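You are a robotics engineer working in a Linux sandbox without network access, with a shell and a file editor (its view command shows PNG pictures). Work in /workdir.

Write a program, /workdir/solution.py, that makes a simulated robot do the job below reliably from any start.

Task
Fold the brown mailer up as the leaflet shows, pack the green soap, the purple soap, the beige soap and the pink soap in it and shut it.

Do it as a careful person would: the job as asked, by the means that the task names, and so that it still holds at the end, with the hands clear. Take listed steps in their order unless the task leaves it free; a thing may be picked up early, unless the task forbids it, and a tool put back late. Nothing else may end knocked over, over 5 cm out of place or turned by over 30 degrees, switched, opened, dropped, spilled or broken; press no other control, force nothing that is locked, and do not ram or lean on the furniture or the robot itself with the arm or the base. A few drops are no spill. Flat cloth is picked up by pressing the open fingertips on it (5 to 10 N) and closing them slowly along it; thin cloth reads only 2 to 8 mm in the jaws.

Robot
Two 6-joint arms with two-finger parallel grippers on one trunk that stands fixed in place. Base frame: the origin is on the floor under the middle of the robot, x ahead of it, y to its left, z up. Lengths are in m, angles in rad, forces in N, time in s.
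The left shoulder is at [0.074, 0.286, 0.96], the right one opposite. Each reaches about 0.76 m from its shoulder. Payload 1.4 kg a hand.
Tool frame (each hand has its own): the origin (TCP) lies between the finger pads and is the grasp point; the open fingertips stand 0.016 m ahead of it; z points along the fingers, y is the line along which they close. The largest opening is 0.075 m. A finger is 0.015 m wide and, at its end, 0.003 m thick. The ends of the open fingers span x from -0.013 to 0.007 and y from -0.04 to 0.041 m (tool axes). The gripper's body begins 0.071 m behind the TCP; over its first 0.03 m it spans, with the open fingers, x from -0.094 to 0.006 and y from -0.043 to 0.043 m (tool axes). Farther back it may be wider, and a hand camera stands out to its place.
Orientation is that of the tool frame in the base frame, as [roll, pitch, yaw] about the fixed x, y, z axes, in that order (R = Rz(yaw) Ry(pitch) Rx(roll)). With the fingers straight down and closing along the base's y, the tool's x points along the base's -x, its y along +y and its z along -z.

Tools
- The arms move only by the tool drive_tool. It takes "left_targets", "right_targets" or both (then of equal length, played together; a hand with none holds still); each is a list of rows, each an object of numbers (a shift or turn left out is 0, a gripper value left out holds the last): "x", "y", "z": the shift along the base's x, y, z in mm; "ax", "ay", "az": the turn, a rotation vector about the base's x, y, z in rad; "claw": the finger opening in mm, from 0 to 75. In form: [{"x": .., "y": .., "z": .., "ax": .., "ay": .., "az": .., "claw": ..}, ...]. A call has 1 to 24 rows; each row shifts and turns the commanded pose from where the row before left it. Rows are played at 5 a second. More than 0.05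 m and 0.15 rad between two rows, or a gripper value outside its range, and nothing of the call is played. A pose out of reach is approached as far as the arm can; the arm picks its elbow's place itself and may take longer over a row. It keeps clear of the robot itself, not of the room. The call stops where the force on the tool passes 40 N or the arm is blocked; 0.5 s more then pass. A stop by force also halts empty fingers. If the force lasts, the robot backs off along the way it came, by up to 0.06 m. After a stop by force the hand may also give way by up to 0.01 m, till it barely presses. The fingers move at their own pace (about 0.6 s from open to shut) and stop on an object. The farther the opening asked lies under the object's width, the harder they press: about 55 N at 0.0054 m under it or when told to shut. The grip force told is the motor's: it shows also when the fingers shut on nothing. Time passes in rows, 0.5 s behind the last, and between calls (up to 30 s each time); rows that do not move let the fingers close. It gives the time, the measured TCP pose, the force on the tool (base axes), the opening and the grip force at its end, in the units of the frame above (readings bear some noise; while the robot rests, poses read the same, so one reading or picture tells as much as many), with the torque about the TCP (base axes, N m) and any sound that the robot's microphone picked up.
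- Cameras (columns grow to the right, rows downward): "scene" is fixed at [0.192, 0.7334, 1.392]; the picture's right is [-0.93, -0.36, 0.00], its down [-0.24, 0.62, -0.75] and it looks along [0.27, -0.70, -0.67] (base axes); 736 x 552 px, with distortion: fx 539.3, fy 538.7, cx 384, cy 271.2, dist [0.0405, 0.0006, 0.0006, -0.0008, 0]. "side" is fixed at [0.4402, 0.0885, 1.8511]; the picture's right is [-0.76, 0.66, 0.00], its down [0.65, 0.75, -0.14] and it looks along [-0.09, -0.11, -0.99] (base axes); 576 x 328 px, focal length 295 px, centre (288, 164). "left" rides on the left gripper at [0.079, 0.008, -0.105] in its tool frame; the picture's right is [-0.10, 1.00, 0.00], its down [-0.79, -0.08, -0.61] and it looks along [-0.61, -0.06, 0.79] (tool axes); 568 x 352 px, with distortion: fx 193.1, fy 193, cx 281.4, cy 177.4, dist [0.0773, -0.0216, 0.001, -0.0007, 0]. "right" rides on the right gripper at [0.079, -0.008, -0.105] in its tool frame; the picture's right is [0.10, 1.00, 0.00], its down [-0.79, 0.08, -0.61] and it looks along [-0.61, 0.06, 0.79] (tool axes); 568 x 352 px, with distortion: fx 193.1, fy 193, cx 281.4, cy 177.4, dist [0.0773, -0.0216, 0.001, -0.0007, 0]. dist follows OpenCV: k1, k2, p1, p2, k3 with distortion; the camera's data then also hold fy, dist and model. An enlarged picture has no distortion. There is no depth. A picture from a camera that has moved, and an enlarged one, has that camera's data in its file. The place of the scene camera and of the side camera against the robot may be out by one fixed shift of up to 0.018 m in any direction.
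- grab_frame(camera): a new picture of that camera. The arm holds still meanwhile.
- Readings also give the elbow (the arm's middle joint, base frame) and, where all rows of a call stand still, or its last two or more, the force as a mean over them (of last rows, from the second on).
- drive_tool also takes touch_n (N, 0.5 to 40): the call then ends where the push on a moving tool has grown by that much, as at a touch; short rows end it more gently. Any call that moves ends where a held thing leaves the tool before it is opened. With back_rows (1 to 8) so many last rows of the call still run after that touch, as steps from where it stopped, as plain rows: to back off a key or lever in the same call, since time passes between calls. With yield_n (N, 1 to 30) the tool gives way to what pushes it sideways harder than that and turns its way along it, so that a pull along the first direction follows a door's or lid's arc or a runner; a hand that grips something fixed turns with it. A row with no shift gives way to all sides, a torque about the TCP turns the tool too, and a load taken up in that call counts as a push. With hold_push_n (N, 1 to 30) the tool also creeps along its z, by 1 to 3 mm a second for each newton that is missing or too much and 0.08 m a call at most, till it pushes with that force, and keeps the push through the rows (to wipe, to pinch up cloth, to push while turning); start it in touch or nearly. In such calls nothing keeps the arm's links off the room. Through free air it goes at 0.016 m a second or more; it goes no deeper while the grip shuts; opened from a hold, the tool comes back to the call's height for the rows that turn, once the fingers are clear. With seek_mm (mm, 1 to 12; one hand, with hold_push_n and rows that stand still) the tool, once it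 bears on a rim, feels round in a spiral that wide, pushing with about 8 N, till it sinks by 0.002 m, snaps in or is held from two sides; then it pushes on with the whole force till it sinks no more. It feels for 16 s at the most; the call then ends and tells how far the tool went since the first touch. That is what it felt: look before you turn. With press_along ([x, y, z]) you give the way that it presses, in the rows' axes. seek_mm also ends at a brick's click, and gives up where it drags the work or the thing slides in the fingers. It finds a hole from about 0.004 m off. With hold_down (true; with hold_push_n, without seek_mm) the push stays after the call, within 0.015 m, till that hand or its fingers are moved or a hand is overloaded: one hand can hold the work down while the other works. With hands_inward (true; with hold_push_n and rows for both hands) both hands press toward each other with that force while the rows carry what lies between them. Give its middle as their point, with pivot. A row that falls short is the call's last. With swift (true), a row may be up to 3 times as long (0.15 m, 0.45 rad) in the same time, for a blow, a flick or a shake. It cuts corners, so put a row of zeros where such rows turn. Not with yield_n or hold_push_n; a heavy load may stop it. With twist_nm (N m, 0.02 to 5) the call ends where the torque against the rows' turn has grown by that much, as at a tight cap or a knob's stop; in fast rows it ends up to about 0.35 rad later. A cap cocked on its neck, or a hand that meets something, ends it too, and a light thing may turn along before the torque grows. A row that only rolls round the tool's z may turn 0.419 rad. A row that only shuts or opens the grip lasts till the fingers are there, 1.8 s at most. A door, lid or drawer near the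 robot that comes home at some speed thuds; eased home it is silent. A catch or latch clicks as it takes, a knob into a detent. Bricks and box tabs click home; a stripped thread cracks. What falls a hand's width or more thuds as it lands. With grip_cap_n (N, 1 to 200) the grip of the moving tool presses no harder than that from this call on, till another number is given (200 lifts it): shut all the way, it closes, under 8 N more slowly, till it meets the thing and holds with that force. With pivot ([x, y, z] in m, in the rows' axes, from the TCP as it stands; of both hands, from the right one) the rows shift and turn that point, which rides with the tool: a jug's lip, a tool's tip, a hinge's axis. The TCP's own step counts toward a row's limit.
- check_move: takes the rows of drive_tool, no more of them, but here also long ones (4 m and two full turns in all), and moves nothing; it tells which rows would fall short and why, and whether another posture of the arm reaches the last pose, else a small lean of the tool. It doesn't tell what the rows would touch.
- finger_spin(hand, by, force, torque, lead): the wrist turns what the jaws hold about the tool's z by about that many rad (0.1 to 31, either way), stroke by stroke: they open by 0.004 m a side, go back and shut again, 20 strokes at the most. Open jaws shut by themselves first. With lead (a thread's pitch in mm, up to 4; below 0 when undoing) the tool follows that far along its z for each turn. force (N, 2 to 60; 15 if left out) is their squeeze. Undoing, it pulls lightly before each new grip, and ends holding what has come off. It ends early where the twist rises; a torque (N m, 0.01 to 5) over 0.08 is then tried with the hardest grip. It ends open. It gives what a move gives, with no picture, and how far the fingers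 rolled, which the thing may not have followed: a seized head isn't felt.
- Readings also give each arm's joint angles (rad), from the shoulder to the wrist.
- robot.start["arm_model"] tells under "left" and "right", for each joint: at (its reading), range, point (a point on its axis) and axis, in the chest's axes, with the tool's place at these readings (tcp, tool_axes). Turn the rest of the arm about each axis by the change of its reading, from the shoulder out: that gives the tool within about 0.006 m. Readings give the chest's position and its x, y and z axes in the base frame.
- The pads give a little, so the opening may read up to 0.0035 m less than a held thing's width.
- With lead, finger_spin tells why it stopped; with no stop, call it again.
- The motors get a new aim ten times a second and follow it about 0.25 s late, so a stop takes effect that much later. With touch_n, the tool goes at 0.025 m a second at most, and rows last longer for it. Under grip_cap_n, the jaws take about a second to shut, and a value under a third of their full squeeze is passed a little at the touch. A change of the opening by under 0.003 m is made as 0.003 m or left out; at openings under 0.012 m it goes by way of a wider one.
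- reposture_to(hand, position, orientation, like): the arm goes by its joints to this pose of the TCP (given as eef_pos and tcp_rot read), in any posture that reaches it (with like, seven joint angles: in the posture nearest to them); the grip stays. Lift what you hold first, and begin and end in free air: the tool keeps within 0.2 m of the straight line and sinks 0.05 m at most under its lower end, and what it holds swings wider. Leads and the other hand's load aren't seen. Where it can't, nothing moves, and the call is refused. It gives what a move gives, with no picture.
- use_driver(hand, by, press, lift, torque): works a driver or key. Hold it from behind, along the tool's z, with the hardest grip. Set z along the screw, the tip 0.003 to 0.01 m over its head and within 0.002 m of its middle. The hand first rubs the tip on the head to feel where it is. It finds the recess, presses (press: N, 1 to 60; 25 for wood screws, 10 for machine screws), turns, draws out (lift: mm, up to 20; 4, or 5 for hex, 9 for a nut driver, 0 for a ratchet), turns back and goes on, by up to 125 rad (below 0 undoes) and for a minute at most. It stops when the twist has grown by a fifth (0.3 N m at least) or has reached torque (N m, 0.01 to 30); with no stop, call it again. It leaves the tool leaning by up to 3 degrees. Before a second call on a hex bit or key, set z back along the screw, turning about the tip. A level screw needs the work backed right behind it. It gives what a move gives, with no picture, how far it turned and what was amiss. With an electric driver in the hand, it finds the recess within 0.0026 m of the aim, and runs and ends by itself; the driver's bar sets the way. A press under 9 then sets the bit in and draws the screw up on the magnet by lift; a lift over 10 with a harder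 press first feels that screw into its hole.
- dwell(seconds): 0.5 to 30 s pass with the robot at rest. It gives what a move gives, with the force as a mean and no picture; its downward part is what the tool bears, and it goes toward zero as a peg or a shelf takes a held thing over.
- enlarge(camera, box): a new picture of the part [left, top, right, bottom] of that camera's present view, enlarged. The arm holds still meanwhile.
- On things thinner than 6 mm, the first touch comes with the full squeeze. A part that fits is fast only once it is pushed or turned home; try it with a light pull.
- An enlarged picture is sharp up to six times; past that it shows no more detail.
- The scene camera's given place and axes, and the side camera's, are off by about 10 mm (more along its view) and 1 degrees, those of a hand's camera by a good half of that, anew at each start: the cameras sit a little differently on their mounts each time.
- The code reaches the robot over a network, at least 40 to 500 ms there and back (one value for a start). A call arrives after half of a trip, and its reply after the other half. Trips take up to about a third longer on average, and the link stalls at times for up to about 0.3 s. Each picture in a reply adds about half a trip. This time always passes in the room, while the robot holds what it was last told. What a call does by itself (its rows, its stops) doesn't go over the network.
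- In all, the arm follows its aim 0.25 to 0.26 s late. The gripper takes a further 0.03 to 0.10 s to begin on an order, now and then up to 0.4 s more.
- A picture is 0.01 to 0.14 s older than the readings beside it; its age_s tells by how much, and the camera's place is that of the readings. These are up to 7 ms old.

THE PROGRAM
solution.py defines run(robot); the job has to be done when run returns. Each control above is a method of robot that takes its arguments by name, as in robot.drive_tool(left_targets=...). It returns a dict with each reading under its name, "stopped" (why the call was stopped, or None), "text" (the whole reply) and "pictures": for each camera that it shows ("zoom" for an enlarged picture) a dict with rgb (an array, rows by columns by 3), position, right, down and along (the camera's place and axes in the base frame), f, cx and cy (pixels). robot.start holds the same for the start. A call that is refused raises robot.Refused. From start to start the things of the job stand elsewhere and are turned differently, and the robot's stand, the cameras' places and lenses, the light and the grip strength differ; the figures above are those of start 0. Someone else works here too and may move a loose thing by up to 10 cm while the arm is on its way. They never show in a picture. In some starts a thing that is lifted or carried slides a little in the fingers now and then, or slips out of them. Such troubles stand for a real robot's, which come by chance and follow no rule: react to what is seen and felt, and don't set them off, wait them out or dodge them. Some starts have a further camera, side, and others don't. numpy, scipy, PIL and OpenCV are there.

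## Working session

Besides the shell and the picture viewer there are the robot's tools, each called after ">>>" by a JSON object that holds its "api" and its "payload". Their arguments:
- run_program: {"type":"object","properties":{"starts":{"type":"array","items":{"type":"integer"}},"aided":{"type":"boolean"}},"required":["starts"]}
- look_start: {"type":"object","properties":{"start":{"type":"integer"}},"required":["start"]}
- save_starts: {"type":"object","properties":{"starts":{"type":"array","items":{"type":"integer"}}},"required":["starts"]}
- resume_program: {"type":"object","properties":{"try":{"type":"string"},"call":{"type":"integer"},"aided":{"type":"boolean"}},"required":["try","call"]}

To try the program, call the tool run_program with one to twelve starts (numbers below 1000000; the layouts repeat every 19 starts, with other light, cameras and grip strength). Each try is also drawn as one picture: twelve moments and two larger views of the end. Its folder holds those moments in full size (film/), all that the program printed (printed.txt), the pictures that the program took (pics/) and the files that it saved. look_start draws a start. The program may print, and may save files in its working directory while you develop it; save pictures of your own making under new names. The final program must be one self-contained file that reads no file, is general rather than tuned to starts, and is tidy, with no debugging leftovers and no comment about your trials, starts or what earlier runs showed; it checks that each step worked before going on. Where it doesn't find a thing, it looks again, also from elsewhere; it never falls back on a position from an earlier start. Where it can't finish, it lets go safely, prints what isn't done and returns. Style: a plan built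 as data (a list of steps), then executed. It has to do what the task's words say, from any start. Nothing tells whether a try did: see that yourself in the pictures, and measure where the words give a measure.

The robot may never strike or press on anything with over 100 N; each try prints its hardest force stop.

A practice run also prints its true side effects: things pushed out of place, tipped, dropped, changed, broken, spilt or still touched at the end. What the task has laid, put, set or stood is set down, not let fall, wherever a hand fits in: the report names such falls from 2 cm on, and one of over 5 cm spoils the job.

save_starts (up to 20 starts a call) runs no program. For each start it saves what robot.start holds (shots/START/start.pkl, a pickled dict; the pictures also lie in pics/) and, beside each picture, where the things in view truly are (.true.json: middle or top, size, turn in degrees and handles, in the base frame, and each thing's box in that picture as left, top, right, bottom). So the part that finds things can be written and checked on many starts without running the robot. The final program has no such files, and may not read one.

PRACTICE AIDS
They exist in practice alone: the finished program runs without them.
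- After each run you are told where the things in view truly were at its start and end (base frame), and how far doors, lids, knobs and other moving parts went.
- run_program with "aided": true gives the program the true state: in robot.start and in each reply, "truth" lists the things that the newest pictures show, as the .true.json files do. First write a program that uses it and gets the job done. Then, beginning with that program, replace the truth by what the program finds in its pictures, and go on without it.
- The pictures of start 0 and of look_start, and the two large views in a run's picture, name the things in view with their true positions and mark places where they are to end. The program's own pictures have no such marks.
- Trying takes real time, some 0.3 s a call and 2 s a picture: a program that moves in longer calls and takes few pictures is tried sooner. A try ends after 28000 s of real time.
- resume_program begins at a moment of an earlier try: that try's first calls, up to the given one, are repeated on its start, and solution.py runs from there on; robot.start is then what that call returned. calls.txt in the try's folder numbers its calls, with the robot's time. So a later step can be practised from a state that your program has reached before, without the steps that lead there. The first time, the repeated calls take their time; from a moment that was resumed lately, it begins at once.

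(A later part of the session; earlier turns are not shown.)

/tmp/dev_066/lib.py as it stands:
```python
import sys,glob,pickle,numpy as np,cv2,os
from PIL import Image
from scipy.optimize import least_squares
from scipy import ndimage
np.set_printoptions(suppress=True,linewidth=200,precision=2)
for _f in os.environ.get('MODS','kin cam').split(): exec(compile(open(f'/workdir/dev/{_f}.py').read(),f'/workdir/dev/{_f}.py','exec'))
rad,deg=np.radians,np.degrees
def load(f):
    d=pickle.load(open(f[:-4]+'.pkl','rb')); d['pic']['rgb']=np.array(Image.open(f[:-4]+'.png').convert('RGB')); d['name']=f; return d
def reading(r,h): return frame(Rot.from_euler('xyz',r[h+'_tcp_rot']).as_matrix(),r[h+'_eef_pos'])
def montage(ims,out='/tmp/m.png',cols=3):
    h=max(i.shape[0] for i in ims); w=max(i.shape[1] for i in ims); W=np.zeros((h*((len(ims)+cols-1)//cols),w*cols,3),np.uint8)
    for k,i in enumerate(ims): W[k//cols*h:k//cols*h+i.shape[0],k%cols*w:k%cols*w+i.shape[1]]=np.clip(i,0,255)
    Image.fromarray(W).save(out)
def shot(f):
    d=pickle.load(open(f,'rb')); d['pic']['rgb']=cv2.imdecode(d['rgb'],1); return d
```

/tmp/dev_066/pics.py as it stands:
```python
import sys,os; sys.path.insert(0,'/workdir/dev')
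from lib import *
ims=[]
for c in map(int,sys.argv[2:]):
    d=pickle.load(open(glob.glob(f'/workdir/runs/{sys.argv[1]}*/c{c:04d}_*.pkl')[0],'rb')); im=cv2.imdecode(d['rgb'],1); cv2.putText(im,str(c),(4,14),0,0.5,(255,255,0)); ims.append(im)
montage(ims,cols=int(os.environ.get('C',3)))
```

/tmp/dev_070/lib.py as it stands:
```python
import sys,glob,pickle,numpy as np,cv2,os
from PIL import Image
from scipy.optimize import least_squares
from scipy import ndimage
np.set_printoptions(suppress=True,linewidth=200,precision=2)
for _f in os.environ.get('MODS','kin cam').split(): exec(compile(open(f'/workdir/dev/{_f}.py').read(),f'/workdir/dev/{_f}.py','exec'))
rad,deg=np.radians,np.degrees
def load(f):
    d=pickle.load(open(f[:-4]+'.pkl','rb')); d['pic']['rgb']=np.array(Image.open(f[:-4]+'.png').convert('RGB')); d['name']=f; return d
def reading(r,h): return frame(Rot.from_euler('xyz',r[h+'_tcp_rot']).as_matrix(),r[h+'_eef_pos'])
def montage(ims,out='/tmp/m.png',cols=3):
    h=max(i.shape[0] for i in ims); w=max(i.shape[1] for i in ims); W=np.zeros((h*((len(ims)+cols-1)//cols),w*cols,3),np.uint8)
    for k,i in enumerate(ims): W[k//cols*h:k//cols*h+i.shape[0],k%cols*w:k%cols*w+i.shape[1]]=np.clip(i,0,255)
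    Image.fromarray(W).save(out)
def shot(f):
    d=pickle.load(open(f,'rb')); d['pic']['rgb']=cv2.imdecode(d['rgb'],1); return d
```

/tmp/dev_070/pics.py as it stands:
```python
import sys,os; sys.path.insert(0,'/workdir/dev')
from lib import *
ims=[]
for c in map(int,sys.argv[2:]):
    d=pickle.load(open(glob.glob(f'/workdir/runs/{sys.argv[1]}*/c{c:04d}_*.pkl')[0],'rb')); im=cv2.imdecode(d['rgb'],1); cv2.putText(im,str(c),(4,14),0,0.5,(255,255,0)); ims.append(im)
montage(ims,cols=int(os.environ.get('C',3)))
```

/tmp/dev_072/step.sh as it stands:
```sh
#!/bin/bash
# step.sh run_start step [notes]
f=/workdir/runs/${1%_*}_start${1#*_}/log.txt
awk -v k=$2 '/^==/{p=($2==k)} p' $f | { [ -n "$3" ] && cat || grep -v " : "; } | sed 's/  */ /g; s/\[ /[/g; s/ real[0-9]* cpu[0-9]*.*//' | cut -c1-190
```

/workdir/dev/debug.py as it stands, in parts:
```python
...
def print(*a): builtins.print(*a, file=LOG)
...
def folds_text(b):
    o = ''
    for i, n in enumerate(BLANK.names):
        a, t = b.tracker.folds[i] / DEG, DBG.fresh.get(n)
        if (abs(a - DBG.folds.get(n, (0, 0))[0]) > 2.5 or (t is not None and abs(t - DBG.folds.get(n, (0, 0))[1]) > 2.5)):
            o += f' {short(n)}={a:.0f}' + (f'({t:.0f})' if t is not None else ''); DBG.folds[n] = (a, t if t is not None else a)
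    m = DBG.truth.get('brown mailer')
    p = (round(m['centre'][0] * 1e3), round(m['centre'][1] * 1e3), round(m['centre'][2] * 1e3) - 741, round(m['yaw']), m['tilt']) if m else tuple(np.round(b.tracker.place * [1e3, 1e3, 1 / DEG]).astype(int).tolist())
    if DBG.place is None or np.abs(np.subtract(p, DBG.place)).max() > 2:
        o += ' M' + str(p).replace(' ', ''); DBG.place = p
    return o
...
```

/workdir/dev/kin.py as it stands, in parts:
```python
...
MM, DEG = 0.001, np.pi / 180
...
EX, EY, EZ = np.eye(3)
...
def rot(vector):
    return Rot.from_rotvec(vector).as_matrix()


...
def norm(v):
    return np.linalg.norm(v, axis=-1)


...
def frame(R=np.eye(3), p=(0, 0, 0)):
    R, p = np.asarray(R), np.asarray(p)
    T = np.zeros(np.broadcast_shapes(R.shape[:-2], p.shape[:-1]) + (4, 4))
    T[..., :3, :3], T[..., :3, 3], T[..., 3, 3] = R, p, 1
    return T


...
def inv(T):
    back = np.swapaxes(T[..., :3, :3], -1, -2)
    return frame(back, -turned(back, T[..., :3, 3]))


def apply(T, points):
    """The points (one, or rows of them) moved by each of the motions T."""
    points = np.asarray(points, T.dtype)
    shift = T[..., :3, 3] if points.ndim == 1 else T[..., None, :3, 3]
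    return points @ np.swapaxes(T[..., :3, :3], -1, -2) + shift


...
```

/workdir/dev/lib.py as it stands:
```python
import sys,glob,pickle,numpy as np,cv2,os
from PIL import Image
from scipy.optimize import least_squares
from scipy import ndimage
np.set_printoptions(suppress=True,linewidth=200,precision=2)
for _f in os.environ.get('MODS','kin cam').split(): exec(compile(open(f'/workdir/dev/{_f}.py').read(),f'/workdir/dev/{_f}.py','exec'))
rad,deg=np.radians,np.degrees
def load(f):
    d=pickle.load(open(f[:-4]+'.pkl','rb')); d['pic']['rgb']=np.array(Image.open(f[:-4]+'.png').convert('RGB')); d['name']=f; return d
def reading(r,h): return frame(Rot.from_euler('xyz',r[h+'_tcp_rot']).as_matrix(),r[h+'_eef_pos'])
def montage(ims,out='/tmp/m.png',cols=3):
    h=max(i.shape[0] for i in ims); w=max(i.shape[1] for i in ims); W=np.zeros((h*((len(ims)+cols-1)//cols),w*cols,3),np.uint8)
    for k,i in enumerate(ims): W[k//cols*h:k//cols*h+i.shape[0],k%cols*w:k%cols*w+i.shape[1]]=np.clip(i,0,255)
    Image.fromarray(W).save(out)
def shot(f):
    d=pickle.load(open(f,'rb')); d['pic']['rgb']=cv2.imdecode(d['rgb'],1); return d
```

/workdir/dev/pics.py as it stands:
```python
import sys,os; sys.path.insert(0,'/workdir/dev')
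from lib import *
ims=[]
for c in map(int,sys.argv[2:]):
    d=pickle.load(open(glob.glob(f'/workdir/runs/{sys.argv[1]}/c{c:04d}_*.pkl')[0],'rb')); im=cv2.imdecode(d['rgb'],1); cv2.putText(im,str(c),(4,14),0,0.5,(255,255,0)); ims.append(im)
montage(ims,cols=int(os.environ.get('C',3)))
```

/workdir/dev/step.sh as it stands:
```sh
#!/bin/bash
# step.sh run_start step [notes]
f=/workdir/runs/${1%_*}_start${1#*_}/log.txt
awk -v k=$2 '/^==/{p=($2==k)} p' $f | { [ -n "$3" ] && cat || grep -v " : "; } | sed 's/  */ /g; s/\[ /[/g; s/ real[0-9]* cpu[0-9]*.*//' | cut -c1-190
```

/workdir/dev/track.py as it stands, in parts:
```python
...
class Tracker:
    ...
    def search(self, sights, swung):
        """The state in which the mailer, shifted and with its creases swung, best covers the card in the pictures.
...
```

```bash
cd /workdir; for a in "0 16" "11 16" "11 21" "11 22"; do set -- $a; echo "#### $a"; dev/step.sh 081_$1 $2 | cut -c1-170| head -40; done; cat dev/table.py
```

```text
#### 0 16
== 16 s21 c785 t1233
 c785 take at[416 91 -45] r s3.0 z[2 3 -9] x[-4 -8 -4] 
 c794 . at soap miss[-0.6 0.8 -1.1] tip[271.4 -214.8 11.1] w66.5 g0 F[0 0 -1]
 c799 look r 0.94 d3.4
 slid (array([0.8, -5.4, 1.6]), array([9.9, -0.4, -0.1]))
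 c804 . put miss[4.2 4.8 21.6] tip[-34.3 -11.6 29.3] w51.6 g16 F[0 2 -11]
packing the beige soap: something is in the way of the beige soap
 c807 survey 0.95 d0.6
== 16 s22 c807 t1262
 c809 look r 0.93 d0.5
 slid (array([0.3, -4.4, 3. ]), array([5.3, 0.4, 0.3]))
 c815 . put miss[3.7 5.5 23.5] tip[-34.4 -12.7 29.7] w51.6 g16 F[0 2 -12]
packing the beige soap: something is in the way of the beige soap
 c818 survey 0.95 d0.4
== 16 s23 c818 t1272
 c820 look r 0.94 d0.3
 slid (array([0. , -4.2, 0.5]), array([8.5, 0.2, 0.5]))
 c824 . put miss[4. 4.2 20.3] tip[-32.9 -13.5 29.4] w51.6 g16 F[1 2 -11]
packing the beige soap: something is in the way of the beige soap
 c827 survey 0.95 d0.2
== 16 s24 c827 t1280
 c829 look r 0.93 d0.3
 slid (array([0. , -2.3, 2.4]), array([8.9, 0. , 0.4]))
 c835 . put miss[4.4 3.7 18.7] tip[-33.3 -15.8 25.4] w51.7 g18 F[0 2 -10]
packing the beige soap: something is in the way of the beige soap
 c838 survey 0.93 d2.6
== 16 s25 c838 t1291
 c840 look r 0.94 d1.3
 slid (array([-0.4, -1.5, 0.5]), array([-0.1, -0.7, 1.2]))
 c845 . put miss[-4.1 -5.7 1.8] tip[-31.7 -29. 10.6] w51.5 g16 F[1 1 -6]
 c849 look r 0.86 d1.2
#### 11 16
== 16 s20 c734 t1265
 c734 take at[411 80 -44] r s3.0 z[-1 3 -9] x[3 -9 -4] 
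 c743 . at soap miss[-1.7 -1.3 -2.7] tip[253.9 -285. 8.8] w66.4 g0 F[-1 0 6]
 c748 look r 0.87 d3.5
 slid (array([0. , -7.3, -4.4]), array([4.9, 0.2, -0.2]))
 c753 . put miss[2.5 4.8 12.9] tip[-35.6 -11.7 26.6] w51.5 g17 F[-1 1 -8]
packing the beige soap: something is in the way of the beige soap
 c756 survey 0.90 d1.7
== 16 s21 c756 t1297
 c758 look r 0.87 d0.4
 slid (array([-1.6, -7.6, 0.7]), array([3.4, 0.3, 1.2]))
 c762 . put miss[3.4 5.6 17.9] tip[-33. -10.4 26.7] w51.5 g17 F[0 1 -10]
packing the beige soap: something is in the way of the beige soap
 c765 survey 0.90 d0.2
== 16 s22 c765 t1307
 c767 look r 0.89 d0.4
 slid (array([-0.1, -0.8, 0.8]), array([0.5, 0.5, -0.6]))
 c774 . put miss[4.7 7.1 17.4] tip[-34.8 -15.1 26.1] w51.5 g16 F[1 1 -10]
packing the beige soap: something is in the way of the beige soap
 c777 survey 0.89 d0.2
== 16 s23 c777 t1320
 c779 look r 0.88 d0.2
 slid (array([-0.2, -1.1, 1.1]), array([1.4, 0.6, -0.2]))
 c784 . put miss[-0.1 -1.5 -1.7] tip[-32.1 -24.3 6.5] w51.5 g16 F[1 0 -4]
 c788 look r 0.88 d2.9
#### 11 21
== 21 s29 c1007 t1730
 c1007 carry at[395 51 -93] l s2.9 z[1 0 -10] x[-10 0 -1] 
 c1011 look l 0.72 d1.1
 c1021 . carried miss[2.6 2.7 -0.9] tip[39.3 18. 27.8] w2.0 g57 F[0 -1 -1] M(413,76,0,-33,0)
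 c1029 survey 0.94 d2.8
 c1029 skid at[416 77 -33] l s3.3 z[0 7 -7] x[0 7 7] 
 c1033 look l 0.93 d1.9
 c1041 . set miss[-0.1 0.6 -1.6] tip[-1.3 -18. 72.6] w0.0 g40 F[-1 2 0] lid=2(80)
 c1047 survey 0.98 d0.6 lid=51(49)
#### 11 22
== 22 s30 c1047 t1835
 c1047 tuck at[416 76 -33] r s4.2 z[-1 7 -7] x[-10 -1 1] | hold l s4.2 z[2 -5 -8] x[-1 -8 5]
 c1049 look l 0.96 d1.8
 c1055 look r 0.96 d0.8
 c1060 . miss[1. 0.8 0.7] holder[0.4 -0.3 0. ] tip[2.2 -42.6 118.2] w34.4 g0 F[-1 1 -1] tf=73(79)
 c1062 . miss[0.2 -0.2 0.1] holder[0.6 -0.4 0. ] tip[2. -37.9 110.6] w34.7 g0 F[0 7 -4] tf=73(92)
 c1066 . miss[2.2 1. 2.2] holder[1.6 -0.4 0. ] tip[3.3 -25.9 104.8] w34.7 g0 F[-1 1 -1] tf=73(116)
 c1069 . miss[-0.2 1.4 0.7] holder[1.5 -0.4 0. ] tip[2.1 -30.6 89.5] w34.7 g1 F[0 -1 0] lid=51(57)
 c1073 . miss[1.3 2.3 1.2] holder[1.6 -0.7 0. ] tip[2.4 -33.4 72.1] w34.7 g1 F[1 -3 3] lid=51(68)
 c1076 . miss[-0. 1.5 0.6] holder[1.5 -0.8 0. ] tip[2.1 -48.2 68.9] w44.0 g0 F[1 -4 3] tf=73(102) M(409,71,0,-35,0)
 c1080 . miss[-1.1 -2.8 -5.6] holder[1.2 -1.1 0. ] tip[3.4 -53.3 48.7] w49.8 g0 F[0 0 1] lid=51(81) tf=73(97)
 c1082 . miss[1.6 -1.7 -3. ] holder[1.2 -1.2 0. ] tip[5.7 -51.5 33.4] w50.1 g2 F[-1 3 -11] lid=51(92) tf=73(88) M(412,74,0,-34,0)
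 c1090 survey 0.99 d2.8 lid=92 tf=89(88)


# ---------------------------------------------------------------- finding the things on the table

MAP_CELL = 5 * MM
MAP = np.stack(np.meshgrid(np.arange(0.05, 0.95, MAP_CELL), np.arange(-0.6, 0.75, MAP_CELL), [TABLE], indexing="ij"), -1)[:, :, 0]
LEAFLET_REACH, LEAFLET_LEAN = 0.21, 0.45
SOAP = np.array([52, 40, 20]) * MM
SOAP_BAND, ON_TRAY = 28 * MM, TABLE + 14 * MM
WHITE, TRAY_TINT = np.array([-0.37, 0]), np.array([-0.07, 0.12])
SOAP_TINTS = {"green soap": (0.18, 0.38), "purple soap": (-0.25, -0.29), "beige soap": (0.25, 0), "pink soap": (0.37, -0.27)}
PALENESS = (0.45, 0.2)
ANYWHERE, NEARBY, IN_HAND = np.array([[16, 16, 0, 0, 0, 900], [8, 8, 3, 0, 0, 100], [2, 7, 7, 200, 30, 30]]) * 1e-3


def box_skin(size, pitch):
    """Points on a box's faces, and the faces' normals there."""
    ticks = [(np.arange(count) + 0.5) / count - 0.5 for count in np.round(size / pitch).astype(int)]
    faces = [(np.stack(np.meshgrid(*ticks[:i], [side / 2], *ticks[i + 1:]), -1).reshape(-1, 3) * size, side * np.eye(3)[i])
             for i in range(3) for side in (1, -1)]
    return np.vstack([points for points, _ in faces]), np.vstack([normal + 0 * points for points, normal in faces])


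SOAP_SKIN, SOAP_NORMALS = box_skin(SOAP, 4 * MM)


def from_above(sight, image):
    """A picture as it would lie on the table, and which cells of that map are in view."""
    uv = sight.view.project(MAP.reshape(-1, 3), sight.camera()).reshape(*MAP.shape[:2], 2)
    return sample(image, uv), sample(sight.hidden, uv) < 0.1


def largest(mask):
    """The cells of the convex hull round the mask's largest patch."""
    count, patches, stats, _ = cv2.connectedComponentsWithStats(cv2.morphologyEx(mask.astype(np.uint8), cv2.MORPH_OPEN, np.ones((2, 2))))
    hull = np.zeros(mask.shape, np.uint8)
    if count > 1:
        cells = np.argwhere(patches == 1 + stats[1:, cv2.CC_STAT_AREA].argmax())
        cv2.fillConvexPoly(hull, cv2.convexHull(np.int32(cells[:, ::-1])), 1)
    return hull > 0


def rim_of(area):
    return thinned(MAP[area & ~ndimage.binary_erosion(area)], 8 * MM)


def best_cover(gain, inside, yaws):
    """The most gain on the map that a shape, told by the points inside it, can cover, and its x, y and yaw there."""
    around = np.stack(np.meshgrid(*[np.arange(-56, 57) * MAP_CELL] * 2, [0], indexing="ij"), -1)[:, :, 0]
    found = []
    for yaw in yaws:
        covered = cv2.filter2D(np.float32(gain), -1, np.float32(inside(around @ rot(EZ * yaw))), borderType=cv2.BORDER_CONSTANT)
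        found.append((covered.max(), *MAP.reshape(-1, 3)[covered.argmax(), :2], yaw))
    return max(found)


def find_blank(sight):
    card, seen = from_above(sight, sight.card)
    return best_cover((2 * card - 1) * seen, lambda points: BLANK.panel_at(points) >= 0, np.arange(-270, 90, 4) * DEG)


def find_leaflet(sights, edge):
    """Points on the leaning leaflet, from the straight line at which the table turns white."""
    gain = 0
    for light, seen in (from_above(sight, np.log(sight.view.rgb + 8)) for sight in sights):
        rise = (np.roll(light, -1, 0) - np.roll(light, 1, 0)).min(-1)
        gain += np.clip(rise, 0, 0.2) * ndimage.binary_erosion(seen) * (np.abs(MAP[..., 0] - edge - 0.42) < 0.13)
    _, *foot = best_cover(gain, lambda points: (np.abs(points[..., :2]) < (5 * MM, LEAFLET_REACH)).all(-1), np.arange(-36, 37, 2) * DEG)
    along = np.arange(-LEAFLET_REACH - 0.05, LEAFLET_REACH + 0.05, 0.01)
    return apply(on_table(*foot), [(LEAFLET_LEAN * up, y, up) for up in np.arange(0, 0.3, 0.012) for y in along])


def find_tray(sights):
    views = [from_above(sight, coloured(sight, TRAY_TINT)) for sight in sights]
    return largest(np.any([(green > 0.6) & seen for green, seen in views], 0))


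def coloured(sight, tint, least=0.37):
    """How far each pixel has at least this share of the tint, which is reckoned from white."""
    way = unit(tint)
    along, aside = np.moveaxis((sight.tints - sight.card_tint - WHITE) @ [[way[0], -way[1]], [way[1], way[0]]], -1, 0)
    return np.float32(np.clip(0.5 + np.minimum((along / norm(tint) - least) / 0.2, (0.05 + 0.35 * along - np.abs(aside)) / 0.04), 0, 1))


def fit_soap(sight, name, pose, spread):
    """The pose near this one in which the soap's coloured ends and white band suit the picture, and how well they do."""
    part = np.digitize(SOAP_SKIN[:, 0], [-SOAP_BAND / 2, SOAP_BAND / 2]) - 1
    for least in PALENESS:
        gain = (2 * coloured(sight, SOAP_TINTS[name], least) - 1) * (1 - sight.hidden)
        random, best = np.random.default_rng(0), np.zeros(6)
        for scale in (1, 0.6, 0.4, 0.25, 0.15, 0.1, 0.05):
            tried = best + random.normal(size=(int(100 + 400 * scale), 6)) * spread * scale
            tried[0] = best
            T = np.float32(inv(sight.camera()) @ pose @ frame(rot(tried[:, 3:]), tried[:, :3]))
            points = apply(T, SOAP_SKIN)
            area = np.maximum(-(apply(frame(T[:, :3, :3]), SOAP_NORMALS) * points).sum(-1), 0) / np.maximum(points[..., 2], 0.02) ** 3
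            suits = area * sample(gain, sight.view.pixels(points)) * np.where(part, 1, -0.7)
            i = np.argmax(suits.sum(1) / area.sum(1).mean() - 0.01 * ((tried / np.maximum(spread, 1e-9)) ** 2).sum(1))
            best = tried[i]
        one, band, other = np.bincount(part + 1, suits[i]) / np.maximum(np.bincount(part + 1, area[i]), 1e-9)
        if min(one, other) > 0.3 and band > -0.1:
            return nudge(pose, best), one + band + other + least
    return None, 0


def find_soap(sight, name, known):
    """The soap's pose by this picture, or None: where it was known to be, else at one of the patches of its colour."""
    if known is not None and (pose := fit_soap(sight, name, known, NEARBY)[0]) is not None:
        return pose
    patches = coloured(sight, SOAP_TINTS[name], 0.3) * (1 - sight.hidden) > 0.7
    _, _, stats, middles = cv2.connectedComponentsWithStats(np.uint8(patches))
    places = sight.view.on_level(middles, ON_TRAY, sight.camera())
    areas = stats[:, cv2.CC_STAT_AREA] * (norm(places - sight.camera()[:3, 3]) / sight.view.focal[0]) ** 2
    seeds = np.nonzero((areas > 1e-4) & (areas < 6e-3) & (norm(places - sight.camera()[:3, 3]) < 0.5))[0]
    found = [fit_soap(sight, name, frame(p=places[i]), ANYWHERE) for i in seeds[np.argsort(np.abs(np.log(areas[seeds] / 1e-3)))][:6]]
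    return max(found, key=lambda fit: fit[1], default=(None, 0))[0]
```

```bash
cd /workdir; cat > dev/soaps.py <<'E'
import sys; sys.path.insert(0,'/workdir/dev')
from lib import *
np.set_printoptions(precision=0)
for f in sorted(glob.glob(f'/workdir/runs/{sys.argv[1]}/c*.pkl')):
    c=int(f.split('/')[-1][1:5])
    if not int(sys.argv[2])<=c<=int(sys.argv[3]): continue
    T={t['name']:t for t in pickle.load(open(f,'rb'))['truth'] or []}
    m=T.get('brown mailer')
    if not m: continue
    B=inv(frame(rot(EZ*m['yaw']*DEG),m['centre'])); o=''
    for n,t in T.items():
        if n.endswith('soap'):
            p=apply(B,np.array(t['centre']))/MM
            if np.abs(p[:2]).max()<110: o+=f" {n[:2]}{p} y{(t['yaw']-m['yaw']+90)%180-90:.0f} t{t.get('tilt')}"
    print(c,o.replace('.',''))
E
python3 dev/soaps.py 081_start11 700 830; python3 dev/soaps.py 081_start0 750 890;  python3 dev/pics.py 081_start11 748 753 767 774 779 784
```

```text
703  gr[-35 -28  77] y0 t1
708  gr[-35  18  11] y0 t0
712  gr[-33  18  11] y1 t0
714  gr[-33  18  11] y1 t0
720  gr[-33  18  11] y1 t0
725  gr[-33  18  11] y1 t0 pu[ 30 -26  82] y1 t1
730  gr[-33  18  11] y1 t0 pu[30 24 12] y1 t1
734  gr[-33  19  11] y1 t0 pu[30 25 11] y1 t0
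736  gr[-33  19  11] y1 t0 pu[30 25 11] y1 t0
743  gr[-33  19  11] y1 t0 pu[30 25 11] y1 t0
748  gr[-33  19  11] y1 t0 pu[30 25 11] y1 t0 be[-37 -25  84] y0 t1
753  gr[-33  19  11] y1 t0 pu[30 25 11] y1 t0 be[-35  -6  31] y0 t1
755  gr[-33  19  11] y1 t0 pu[30 25 11] y1 t0 be[-32 -22  80] y-1 t1
756  gr[-33  19  11] y1 t0 pu[30 25 11] y1 t0 be[-32 -22  80] y-1 t1
758  gr[-33  19  11] y1 t0 pu[30 25 11] y1 t0 be[-33 -24  78] y0 t0
762  gr[-33  19  11] y1 t0 pu[30 25 11] y1 t0 be[-33  -4  31] y0 t2
764  gr[-33  19  11] y1 t0 pu[30 25 11] y1 t0 be[-30 -20  75] y-1 t1
765  gr[-33  19  11] y1 t0 pu[30 25 11] y1 t0 be[-29 -21  75] y-1 t1
767  gr[-33  19  11] y1 t0 pu[30 25 11] y1 t0 be[-29 -25  74] y-1 t1
774  gr[-33  19  11] y1 t0 pu[30 25 11] y1 t0 be[-33  -9  31] y0 t3
776  gr[-33  19  11] y1 t0 pu[30 25 11] y1 t0 be[-34 -27  76] y-1 t1
777  gr[-33  19  11] y1 t0 pu[30 25 11] y1 t0 be[-34 -27  76] y-1 t1
779  gr[-33  19  11] y1 t0 pu[30 25 11] y1 t0 be[-30 -28  73] y0 t1
784  gr[-33  21  11] y0 t0 pu[30 25 11] y1 t0 be[-31 -18  11] y0 t0
788  gr[-33  21  11] y0 t0 pu[30 24 11] y1 t0 be[-32 -19  11] y0 t0
790  gr[-33  21  11] y0 t0 pu[30 24 11] y1 t0 be[-32 -19  11] y0 t0
797  gr[-33  21  11] y0 t0 pu[30 24 11] y1 t0 be[-32 -19  11] y0 t0
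802  gr[-33  21  11] y0 t0 pu[30 24 11] y1 t0 be[-32 -19  11] y0 t0 pi[ 28 -25  82] y0 t1
806  gr[-33  21  11] y0 t0 pu[30 25 11] y1 t0 be[-32 -19  11] y0 t0 pi[ 30 -16  12] y0 t1
810  gr[-33  21  11] y0 t0 pu[30 25 11] y1 t0 be[-32 -19  11] y0 t0 pi[ 30 -16  11] y0 t0
814  gr[-33  21  11] y0 t0 pu[30 25 11] y1 t0 be[-32 -19  11] y0 t0 pi[ 30 -16  11] y0 t0
821  gr[-33  22  11] y0 t0 pu[30 25 11] y0 t0 be[-31 -18  11] y0 t0 pi[ 29 -16  11] y0 t0
828  gr[-33  22  11] y0 t0 pu[30 25 11] y0 t0 be[-31 -18  11] y0 t0 pi[ 29 -16  11] y0 t0
829  gr[-33  22  11] y0 t0 pu[30 25 11] y0 t0 be[-31 -18  11] y0 t0 pi[ 29 -16  11] y0 t0
750 
755  gr[-35 -30  76] y1 t1
761  gr[-35  21  11] y1 t0
765  gr[-34  20  11] y2 t0
767  gr[-34  20  11] y2 t0
771  gr[-34  20  11] y2 t0
776  gr[-34  20  11] y2 t0 pu[ 30 -26  82] y1 t0
781  gr[-34  20  11] y2 t0 pu[29 24 12] y0 t1
785  gr[-34  20  11] y2 t0 pu[29 24 11] y0 t0
787  gr[-34  20  11] y2 t0 pu[29 24 11] y0 t0
794  gr[-34  20  11] y2 t0 pu[29 24 11] y0 t0
799  gr[-34  20  11] y2 t0 pu[29 24 11] y0 t0 be[-39 -26  81] y0 t0
804  gr[-34  20  11] y2 t0 pu[29 24 11] y0 t0 be[-35  -6  31] y-1 t2
806  gr[-34  19  11] y1 t0 pu[29 24 11] y0 t0 be[-33 -21  73] y0 t0
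807  gr[-34  19  11] y1 t0 pu[29 24 11] y0 t0 be[-33 -21  73] y0 t0
809  gr[-34  19  11] y1 t0 pu[29 24 11] y0 t0 be[-33 -26  77] y0 t0
815  gr[-34  20  11] y2 t0 pu[29 24 11] y0 t0 be[-35  -7  31] y0 t3
817  gr[-34  20  11] y2 t0 pu[29 24 11] y0 t0 be[-34 -22  72] y0 t1
818  gr[-34  20  11] y2 t0 pu[29 24 11] y0 t0 be[-34 -22  72] y0 t1
820  gr[-34  20  11] y2 t0 pu[29 24 11] y0 t0 be[-32 -22  77] y0 t1
824  gr[-34  20  11] y2 t0 pu[29 24 11] y0 t0 be[-33  -8  31] y0 t3
826  gr[-34  20  11] y2 t0 pu[29 24 11] y0 t0 be[-33 -22  76] y-1 t2
827  gr[-34  20  11] y2 t0 pu[29 24 11] y0 t0 be[-33 -22  76] y-1 t2
829  gr[-34  20  11] y2 t0 pu[29 24 11] y0 t0 be[-31 -25  77] y0 t1
835  gr[-33  22  11] y2 t0 pu[29 25 11] y1 t0 be[-32 -11  29] y0 t12
837  gr[-33  22  11] y2 t0 pu[29 25 11] y1 t0 be[-32 -26  75] y0 t11
838  gr[-33  22  11] y2 t0 pu[29 25 11] y1 t0 be[-32 -26  75] y0 t11
840  gr[-33  22  11] y2 t0 pu[29 25 11] y1 t0 be[-31 -24  80] y0 t11
845  gr[-33  22  11] y2 t0 pu[29 25 11] y1 t0 be[-31 -22  15] y0 t10
849  gr[-33  22  11] y1 t0 pu[28 24 11] y0 t0 be[-33 -20  11] y0 t0
851  gr[-33  22  11] y1 t0 pu[28 24 11] y0 t0 be[-33 -20  11] y0 t0
857  gr[-33  22  11] y1 t0 pu[28 24 11] y0 t0 be[-33 -20  11] y0 t0
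862  gr[-33  22  11] y1 t0 pu[28 24 11] y0 t0 be[-33 -20  11] y0 t0 pi[ 27 -25  80] y-1 t1
869  gr[-33  22  11] y1 t0 pu[28 27 11] y-1 t0 be[-33 -20  11] y0 t0 pi[ 28 -17  12] y-1 t1
873  gr[-33  22  11] y1 t0 pu[28 27 11] y-1 t0 be[-33 -21  11] y-1 t0 pi[ 28 -17  11] y-1 t0
877  gr[-33  22  11] y1 t0 pu[28 27 11] y-1 t0 be[-33 -21  11] y-1 t0 pi[ 28 -17  11] y-1 t0
884  gr[-33  22  11] y2 t0 pu[29 27 11] y0 t0 be[-32 -21  11] y0 t0 pi[ 29 -17  11] y0 t0
```

View /tmp/m.png

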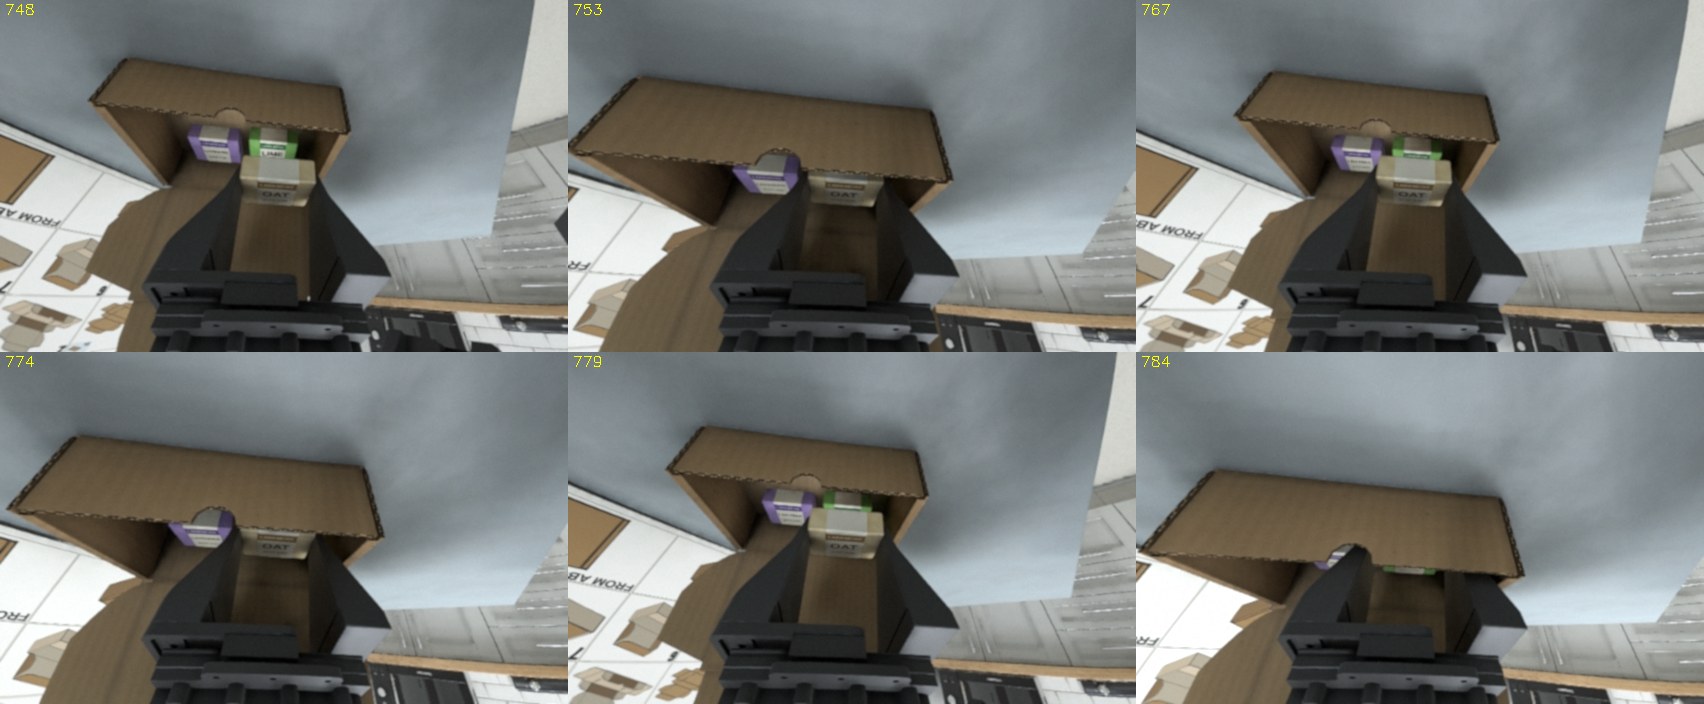

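```bash
cd /workdir; for f in runs/07[1-9]*/log.txt runs/081*/log.txt; do awk '/^==/{p=($0 ~ /folding the back wall/)} p' $f | grep -E "twist|held|survey|back wall:" | sed -E 's/ +/ /g; s/\[ /[/g; s/ tip.*F\[[^]]*\]//; s/ z\[.*//; s/ M\(.*//; s/ c[0-9]+//; s/survey [0-9.]+ d[0-9.]+/S/; s/ (rbe|lbe|fw|lid)=[-0-9()]+//g' | tr '\n' ';' | sed "s#^#${f:5:11} #" | cut -c1-260; echo; done | grep -v '^$'; echo; grep -h "slid" runs/081*/log.txt | sed 's/array//g; s/  */ /g' | cut -c1-60 | tr '\n' ' '
```

```text
071_start11  held_back_wall at[376 153 -109] l s-0.2; . twisted bw=30(61); . twisted bw=42(81); S bw=39;
071_start16  held_back_wall at[415 170 -72] l s0.3; . twisted bw=30(62); . twisted bw=42(83); S;
072_start0/  held_back_wall at[348 103 -64] l s-1.5; . twisted bw=23(50); S bw=23(23); S bw=21; twist at[389 86 -95] l s1.2; . twisted bw=42(82); S;
072_start1/  twist at[403 123 -51] l s1.0; . twisted bw=42(83); S rfe=-11(-11);
072_start10  S; held_back_wall at[355 94 -94] l s-0.3; . twisted bw=30(61); . twisted bw=47; S;
072_start13  S; held_back_wall at[455 246 -64] l s-0.1; . twisted bw=30(61); . twisted bw=42(82); S bw=39;
072_start2/  held_back_wall at[361 136 -116] r s-1.2; . twisted bw=30(60); S bw=26(26); S; twist at[395 56 -86] l s1.7; . twisted bw=42(83); S;
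072_start5/  held_back_wall at[404 105 -87] l s0.1; . twisted bw=30(61); . twisted bw=42; S;
074_start0/  held_back_wall at[344 85 -88] l s-1.5; . twisted bw=23(49); . twisted bw=36(73); S; twist at[344 87 -88] r s0.4; . twisted bw=42(82); S;
074_start1/  held_back_wall at[375 121 -101] l s-0.1; . twisted bw=30(61); . twisted bw=42(82); S;
074_start10  held_back_wall at[387 133 -105] l s-0.7; . twisted bw=30(61); . twisted bw=42(80); S bw=38 lfe=-13(-13); twist at[393 143 -104] l s2.8; . twisted bw=47(91); S;
074_start11  S; held_back_wall at[353 53 -90] l s-0.7; . twisted bw=30(62); . twisted bw=36(72); S; twist at[351 51 -91] r s0.8; . twisted bw=42(83); S;
074_start13  S; twist at[460 213 -27] l s2.3; . twisted bw=42(82); S bw=40(41);
074_start5/  S; held_back_wall at[472 141 -62] l s0.1; . twisted bw=30(61); . twisted bw=42(81); S;
081_start0/  held_back_wall at[334 72 -90] l s-1.8; . twisted bw=23(49); S; S; twist at[389 94 -88] l s0.8; . twisted bw=42(83); S;
081_start1/  held_back_wall at[375 118 -101] l s-0.1; . twisted bw=30(62); . twisted bw=42(81); S bw=39;
081_start10  held_back_wall at[392 133 -103] l s-0.7; . twisted bw=30(61); . twisted bw=42(82); S;
081_start11  held_back_wall at[380 150 -110] l s-0.2; . twisted bw=30(61); . twisted bw=42(81); S;
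081_start13  S; twist at[477 229 -32] l s1.3; . twisted bw=36(74); S bw=37(37) lfe=-15(-16); S bw=32(33); twist at[443 170 -102] l s1.8; . twisted bw=42(82); S;
081_start16  held_back_wall at[411 167 -73] l s-0.0; . twisted bw=30(62); . twisted bw=42(83); S;
081_start2/  held_back_wall at[370 129 -119] r s-1.1; . twisted bw=23(48); S b=21;folding the back wall: the hands can't get at it; S;folding the back wall: the hands can't get at it; S;folding the back wall: the hands can't get at it; S;folding the back wall:
081_start5/  S; twist at[448 146 -54] l s0.7; . twisted bw=36(73) rfe=-22; S rfe=-22(-29) lfe=-4; twist at[448 146 -55] l s2.9; . twisted bw=47(92) rfe=-18; S rfe=-18(-28);

 slid (([ 0. , -2. , -0.7]), ([ 0.7, 0.2, -180. ]))  slid (([-0.1, 1.6, 0.1]), ([ 0.5, -0.2, 0.9]))  slid (([ 0.8, -5.4, 1.6]), ([ 9.9, -0.4, -0.1]))  slid (([ 0.3, -4.4, 3. ]), ([5.3, 0.4, 0.3]))  slid (([ 0. , -4.2, 0.5]), ([8.5, 0.2, 0.5]))  slid (([ 0. , -2.3, 2.4]), ([8.9, 0. , 0.4]))  slid (([-0.4, -1.5, 0.5]), ([-0.1, -0.7, 1.2]))  slid (([ 0.8, -4.2, 5. ]), ([-4.9, 0.9, -0. ]))  slid (([0.1, 1.8, 0.1]), ([-0.2, -0.3, -0.1]))  slid (([-0.3, 0.6, 2.3]), ([-1.6, 0.1, 0.2]))  slid (([ 0. , -7.3, -4.4]), ([ 4.9, 0.2, -0.2]))  slid (([-1.6, -7.6, 0.7]), ([3.4, 0.3, 1.2]))  slid (([-0.1, -0.8, 0.8]), ([ 0.5, 0.5, -0.6]))  slid (([-0.2, -1.1, 1.1]), ([ 1.4, 0.6, -0.2]))  slid (([ 0.2, -7.6, 4. ]), ([2.7, 1. , 0.6]))  slid (([ 0.7, 1.1, -0.4]), ([ 0.1, -0. , 0. ]))  slid (([ 0.2, -5. , 5. ]), ([-2.5, -0.1, 0.8]))  slid (([ 0.4, -6.3, -0.9]), ([ 4.1, -0.6, -0.1]))  slid (([ 0.6, -5. , 4.1]), ([0.4, 0.7, 0.1])) 
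```

```bash
cd /workdir; python3 - <<'E'
import re,glob,numpy as np
for f in sorted(glob.glob('runs/081*/log.txt')):
    o={};k=None
    for l in open(f):
        if l.startswith('=='): k=l.split()[1]+l.split()[2]
        m=re.search(r': miss\[([^\]]*)\]',l)
        if m: o[k]=max(o.get(k,0),np.linalg.norm(np.array(m[1].split(),float)))
    print(f[5:16],' '.join(f'{k.split("s")[0]}:{v:.0f}' for k,v in o.items()))
E
sed -n 60,109p dev/blank.py; grep -n "def about" -A6 dev/kin.py
```

```text
081_start0/ 1:17 1:18 3:5 4:4 5:2 5:4 6:7 7:7 8:10 9:4 10:6 11:11 12:4 13:7 18:6 19:7 20:17 20:14 20:26 20:17
081_start1/ 1:14 3:7 4:6 5:6 6:8 7:6 8:22 8:6
081_start10 1:18 3:10 4:6 5:6 6:7 7:7 8:113
081_start11 1:9 3:8 4:5 5:4 6:7 7:7 8:9 9:4 10:7 11:9 12:4 13:7 18:7 19:6 20:17 20:12
081_start13 1:34 1:19 3:12 4:8 5:6 5:15 6:9 7:9 8:8 9:7 10:12
081_start16 1:24 1:15 3:18 4:8 5:4 6:7 7:5 8:10 9:5 10:7 11:7 12:4 13:10 18:8 19:8 20:24 20:19 20:25 20:18 20:16
081_start2/ 1:15 3:9 4:6 5:3
081_start5/ 1:19 1:16 3:10 4:7 5:9 5:5 6:11 7:7 8:112 8:9 9:6 10:7
            self.carries[:, i] |= self.carries[:, parent]
        self.outline = [np.array([[x, y, 0] for x, y in p[3]]) * MM for p in panels.values()]
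        slots = [np.array([[s * x, e * y, 0] for x, y in SLOT]) * MM for s in (1, -1) for e in (1, -1)]
        self.map = np.full((1200, 1200), -1, np.int16)
        rim = []
        for i, outline in list(enumerate(self.outline)) + [(-1, slot) for slot in slots]:
            cv2.fillPoly(self.map, [np.round((outline[:, :2] * 2000 + 600) * 16).astype(np.int32)], i, shift=4)
            after = np.roll(outline, -1, 0)
            turn = np.sign(np.cross(outline, after)[:, 2].sum() * (i + 0.5))
            for a, b in zip(outline, after):
                count = int(norm(b - a) / (4 * MM) + 0.3)
                rim += [(a + (k + 0.5) / count * (b - a), np.cross(unit(b - a), EZ) * turn, max(i, 0)) for k in range(count)]
        self.points, self.normals, self.owner = map(np.array, zip(*rim))
        self.beyond = self.panel_at(self.points + self.normals * 0.9 * MM)
        self.at_root = self.beyond == np.take(self.parent, self.owner)
        self.hinged = np.bincount(self.owner, self.at_root) * 4 * MM
        rims = [np.vstack([np.linspace(a, b, 1 + int(norm(b - a) / 0.02), endpoint=False) for a, b in zip(outline, np.roll(outline, -1, 0))])
                for outline in self.outline]
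        self.rim, self.rim_ends = np.vstack(rims), np.cumsum([len(rim) for rim in rims])[:-1]
        self.rim_owner = np.repeat(np.arange(len(rims)), [len(rim) for rim in rims])
        grid = np.stack(np.meshgrid(np.arange(-200, 201, 8), np.arange(-108, 270, 8), [0]), -1).reshape(-1, 3) * MM
        self.face = grid[self.panel_at(grid) >= 0]
        self.skin = np.vstack([self.points, self.face])
        self.skin_owner = np.r_[self.owner, self.panel_at(self.face)]

    def panel_at(self, flat):
        cell = np.clip(np.round(flat[..., :2] * 2000 + 600), 0, 1199).astype(int)
        return self.map[cell[..., 1], cell[..., 0]]

    def frames(self, pose, angles):
        """For each panel, the motion from the flat drawing to its place."""
        R = rot(self.axis * angles[:, None])
        out = frame(R, self.crease - turned(R, self.crease))
        out[0] = pose @ out[0]
        for i in range(1, len(out)):
            out[i] = out[self.parent[i]] @ out[i]
        return out

    def hinges(self, frames):
        """A point on each crease, and each crease's direction."""
        return turned(frames[:, :3, :3], self.crease) + frames[:, :3, 3], turned(frames[:, :3, :3], self.axis)

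    def cloud(self, frames):
        T = frames[self.skin_owner]
        return turned(T[:, :3, :3], self.skin) + T[:, :3, 3]


BLANK = Blank()
BASE, FRONT, BACK, LID, FLAP = range(5)
LEAST_TILT = 10 * DEG
76:def about(point, axis, angle):
77-    """The motion that turns by angle about the line through point along axis."""
78-    R = rot(np.asarray(axis, float) * angle)
79-    return frame(R, point - R @ point)
80-
81-
82-def shifted(T, d):
```

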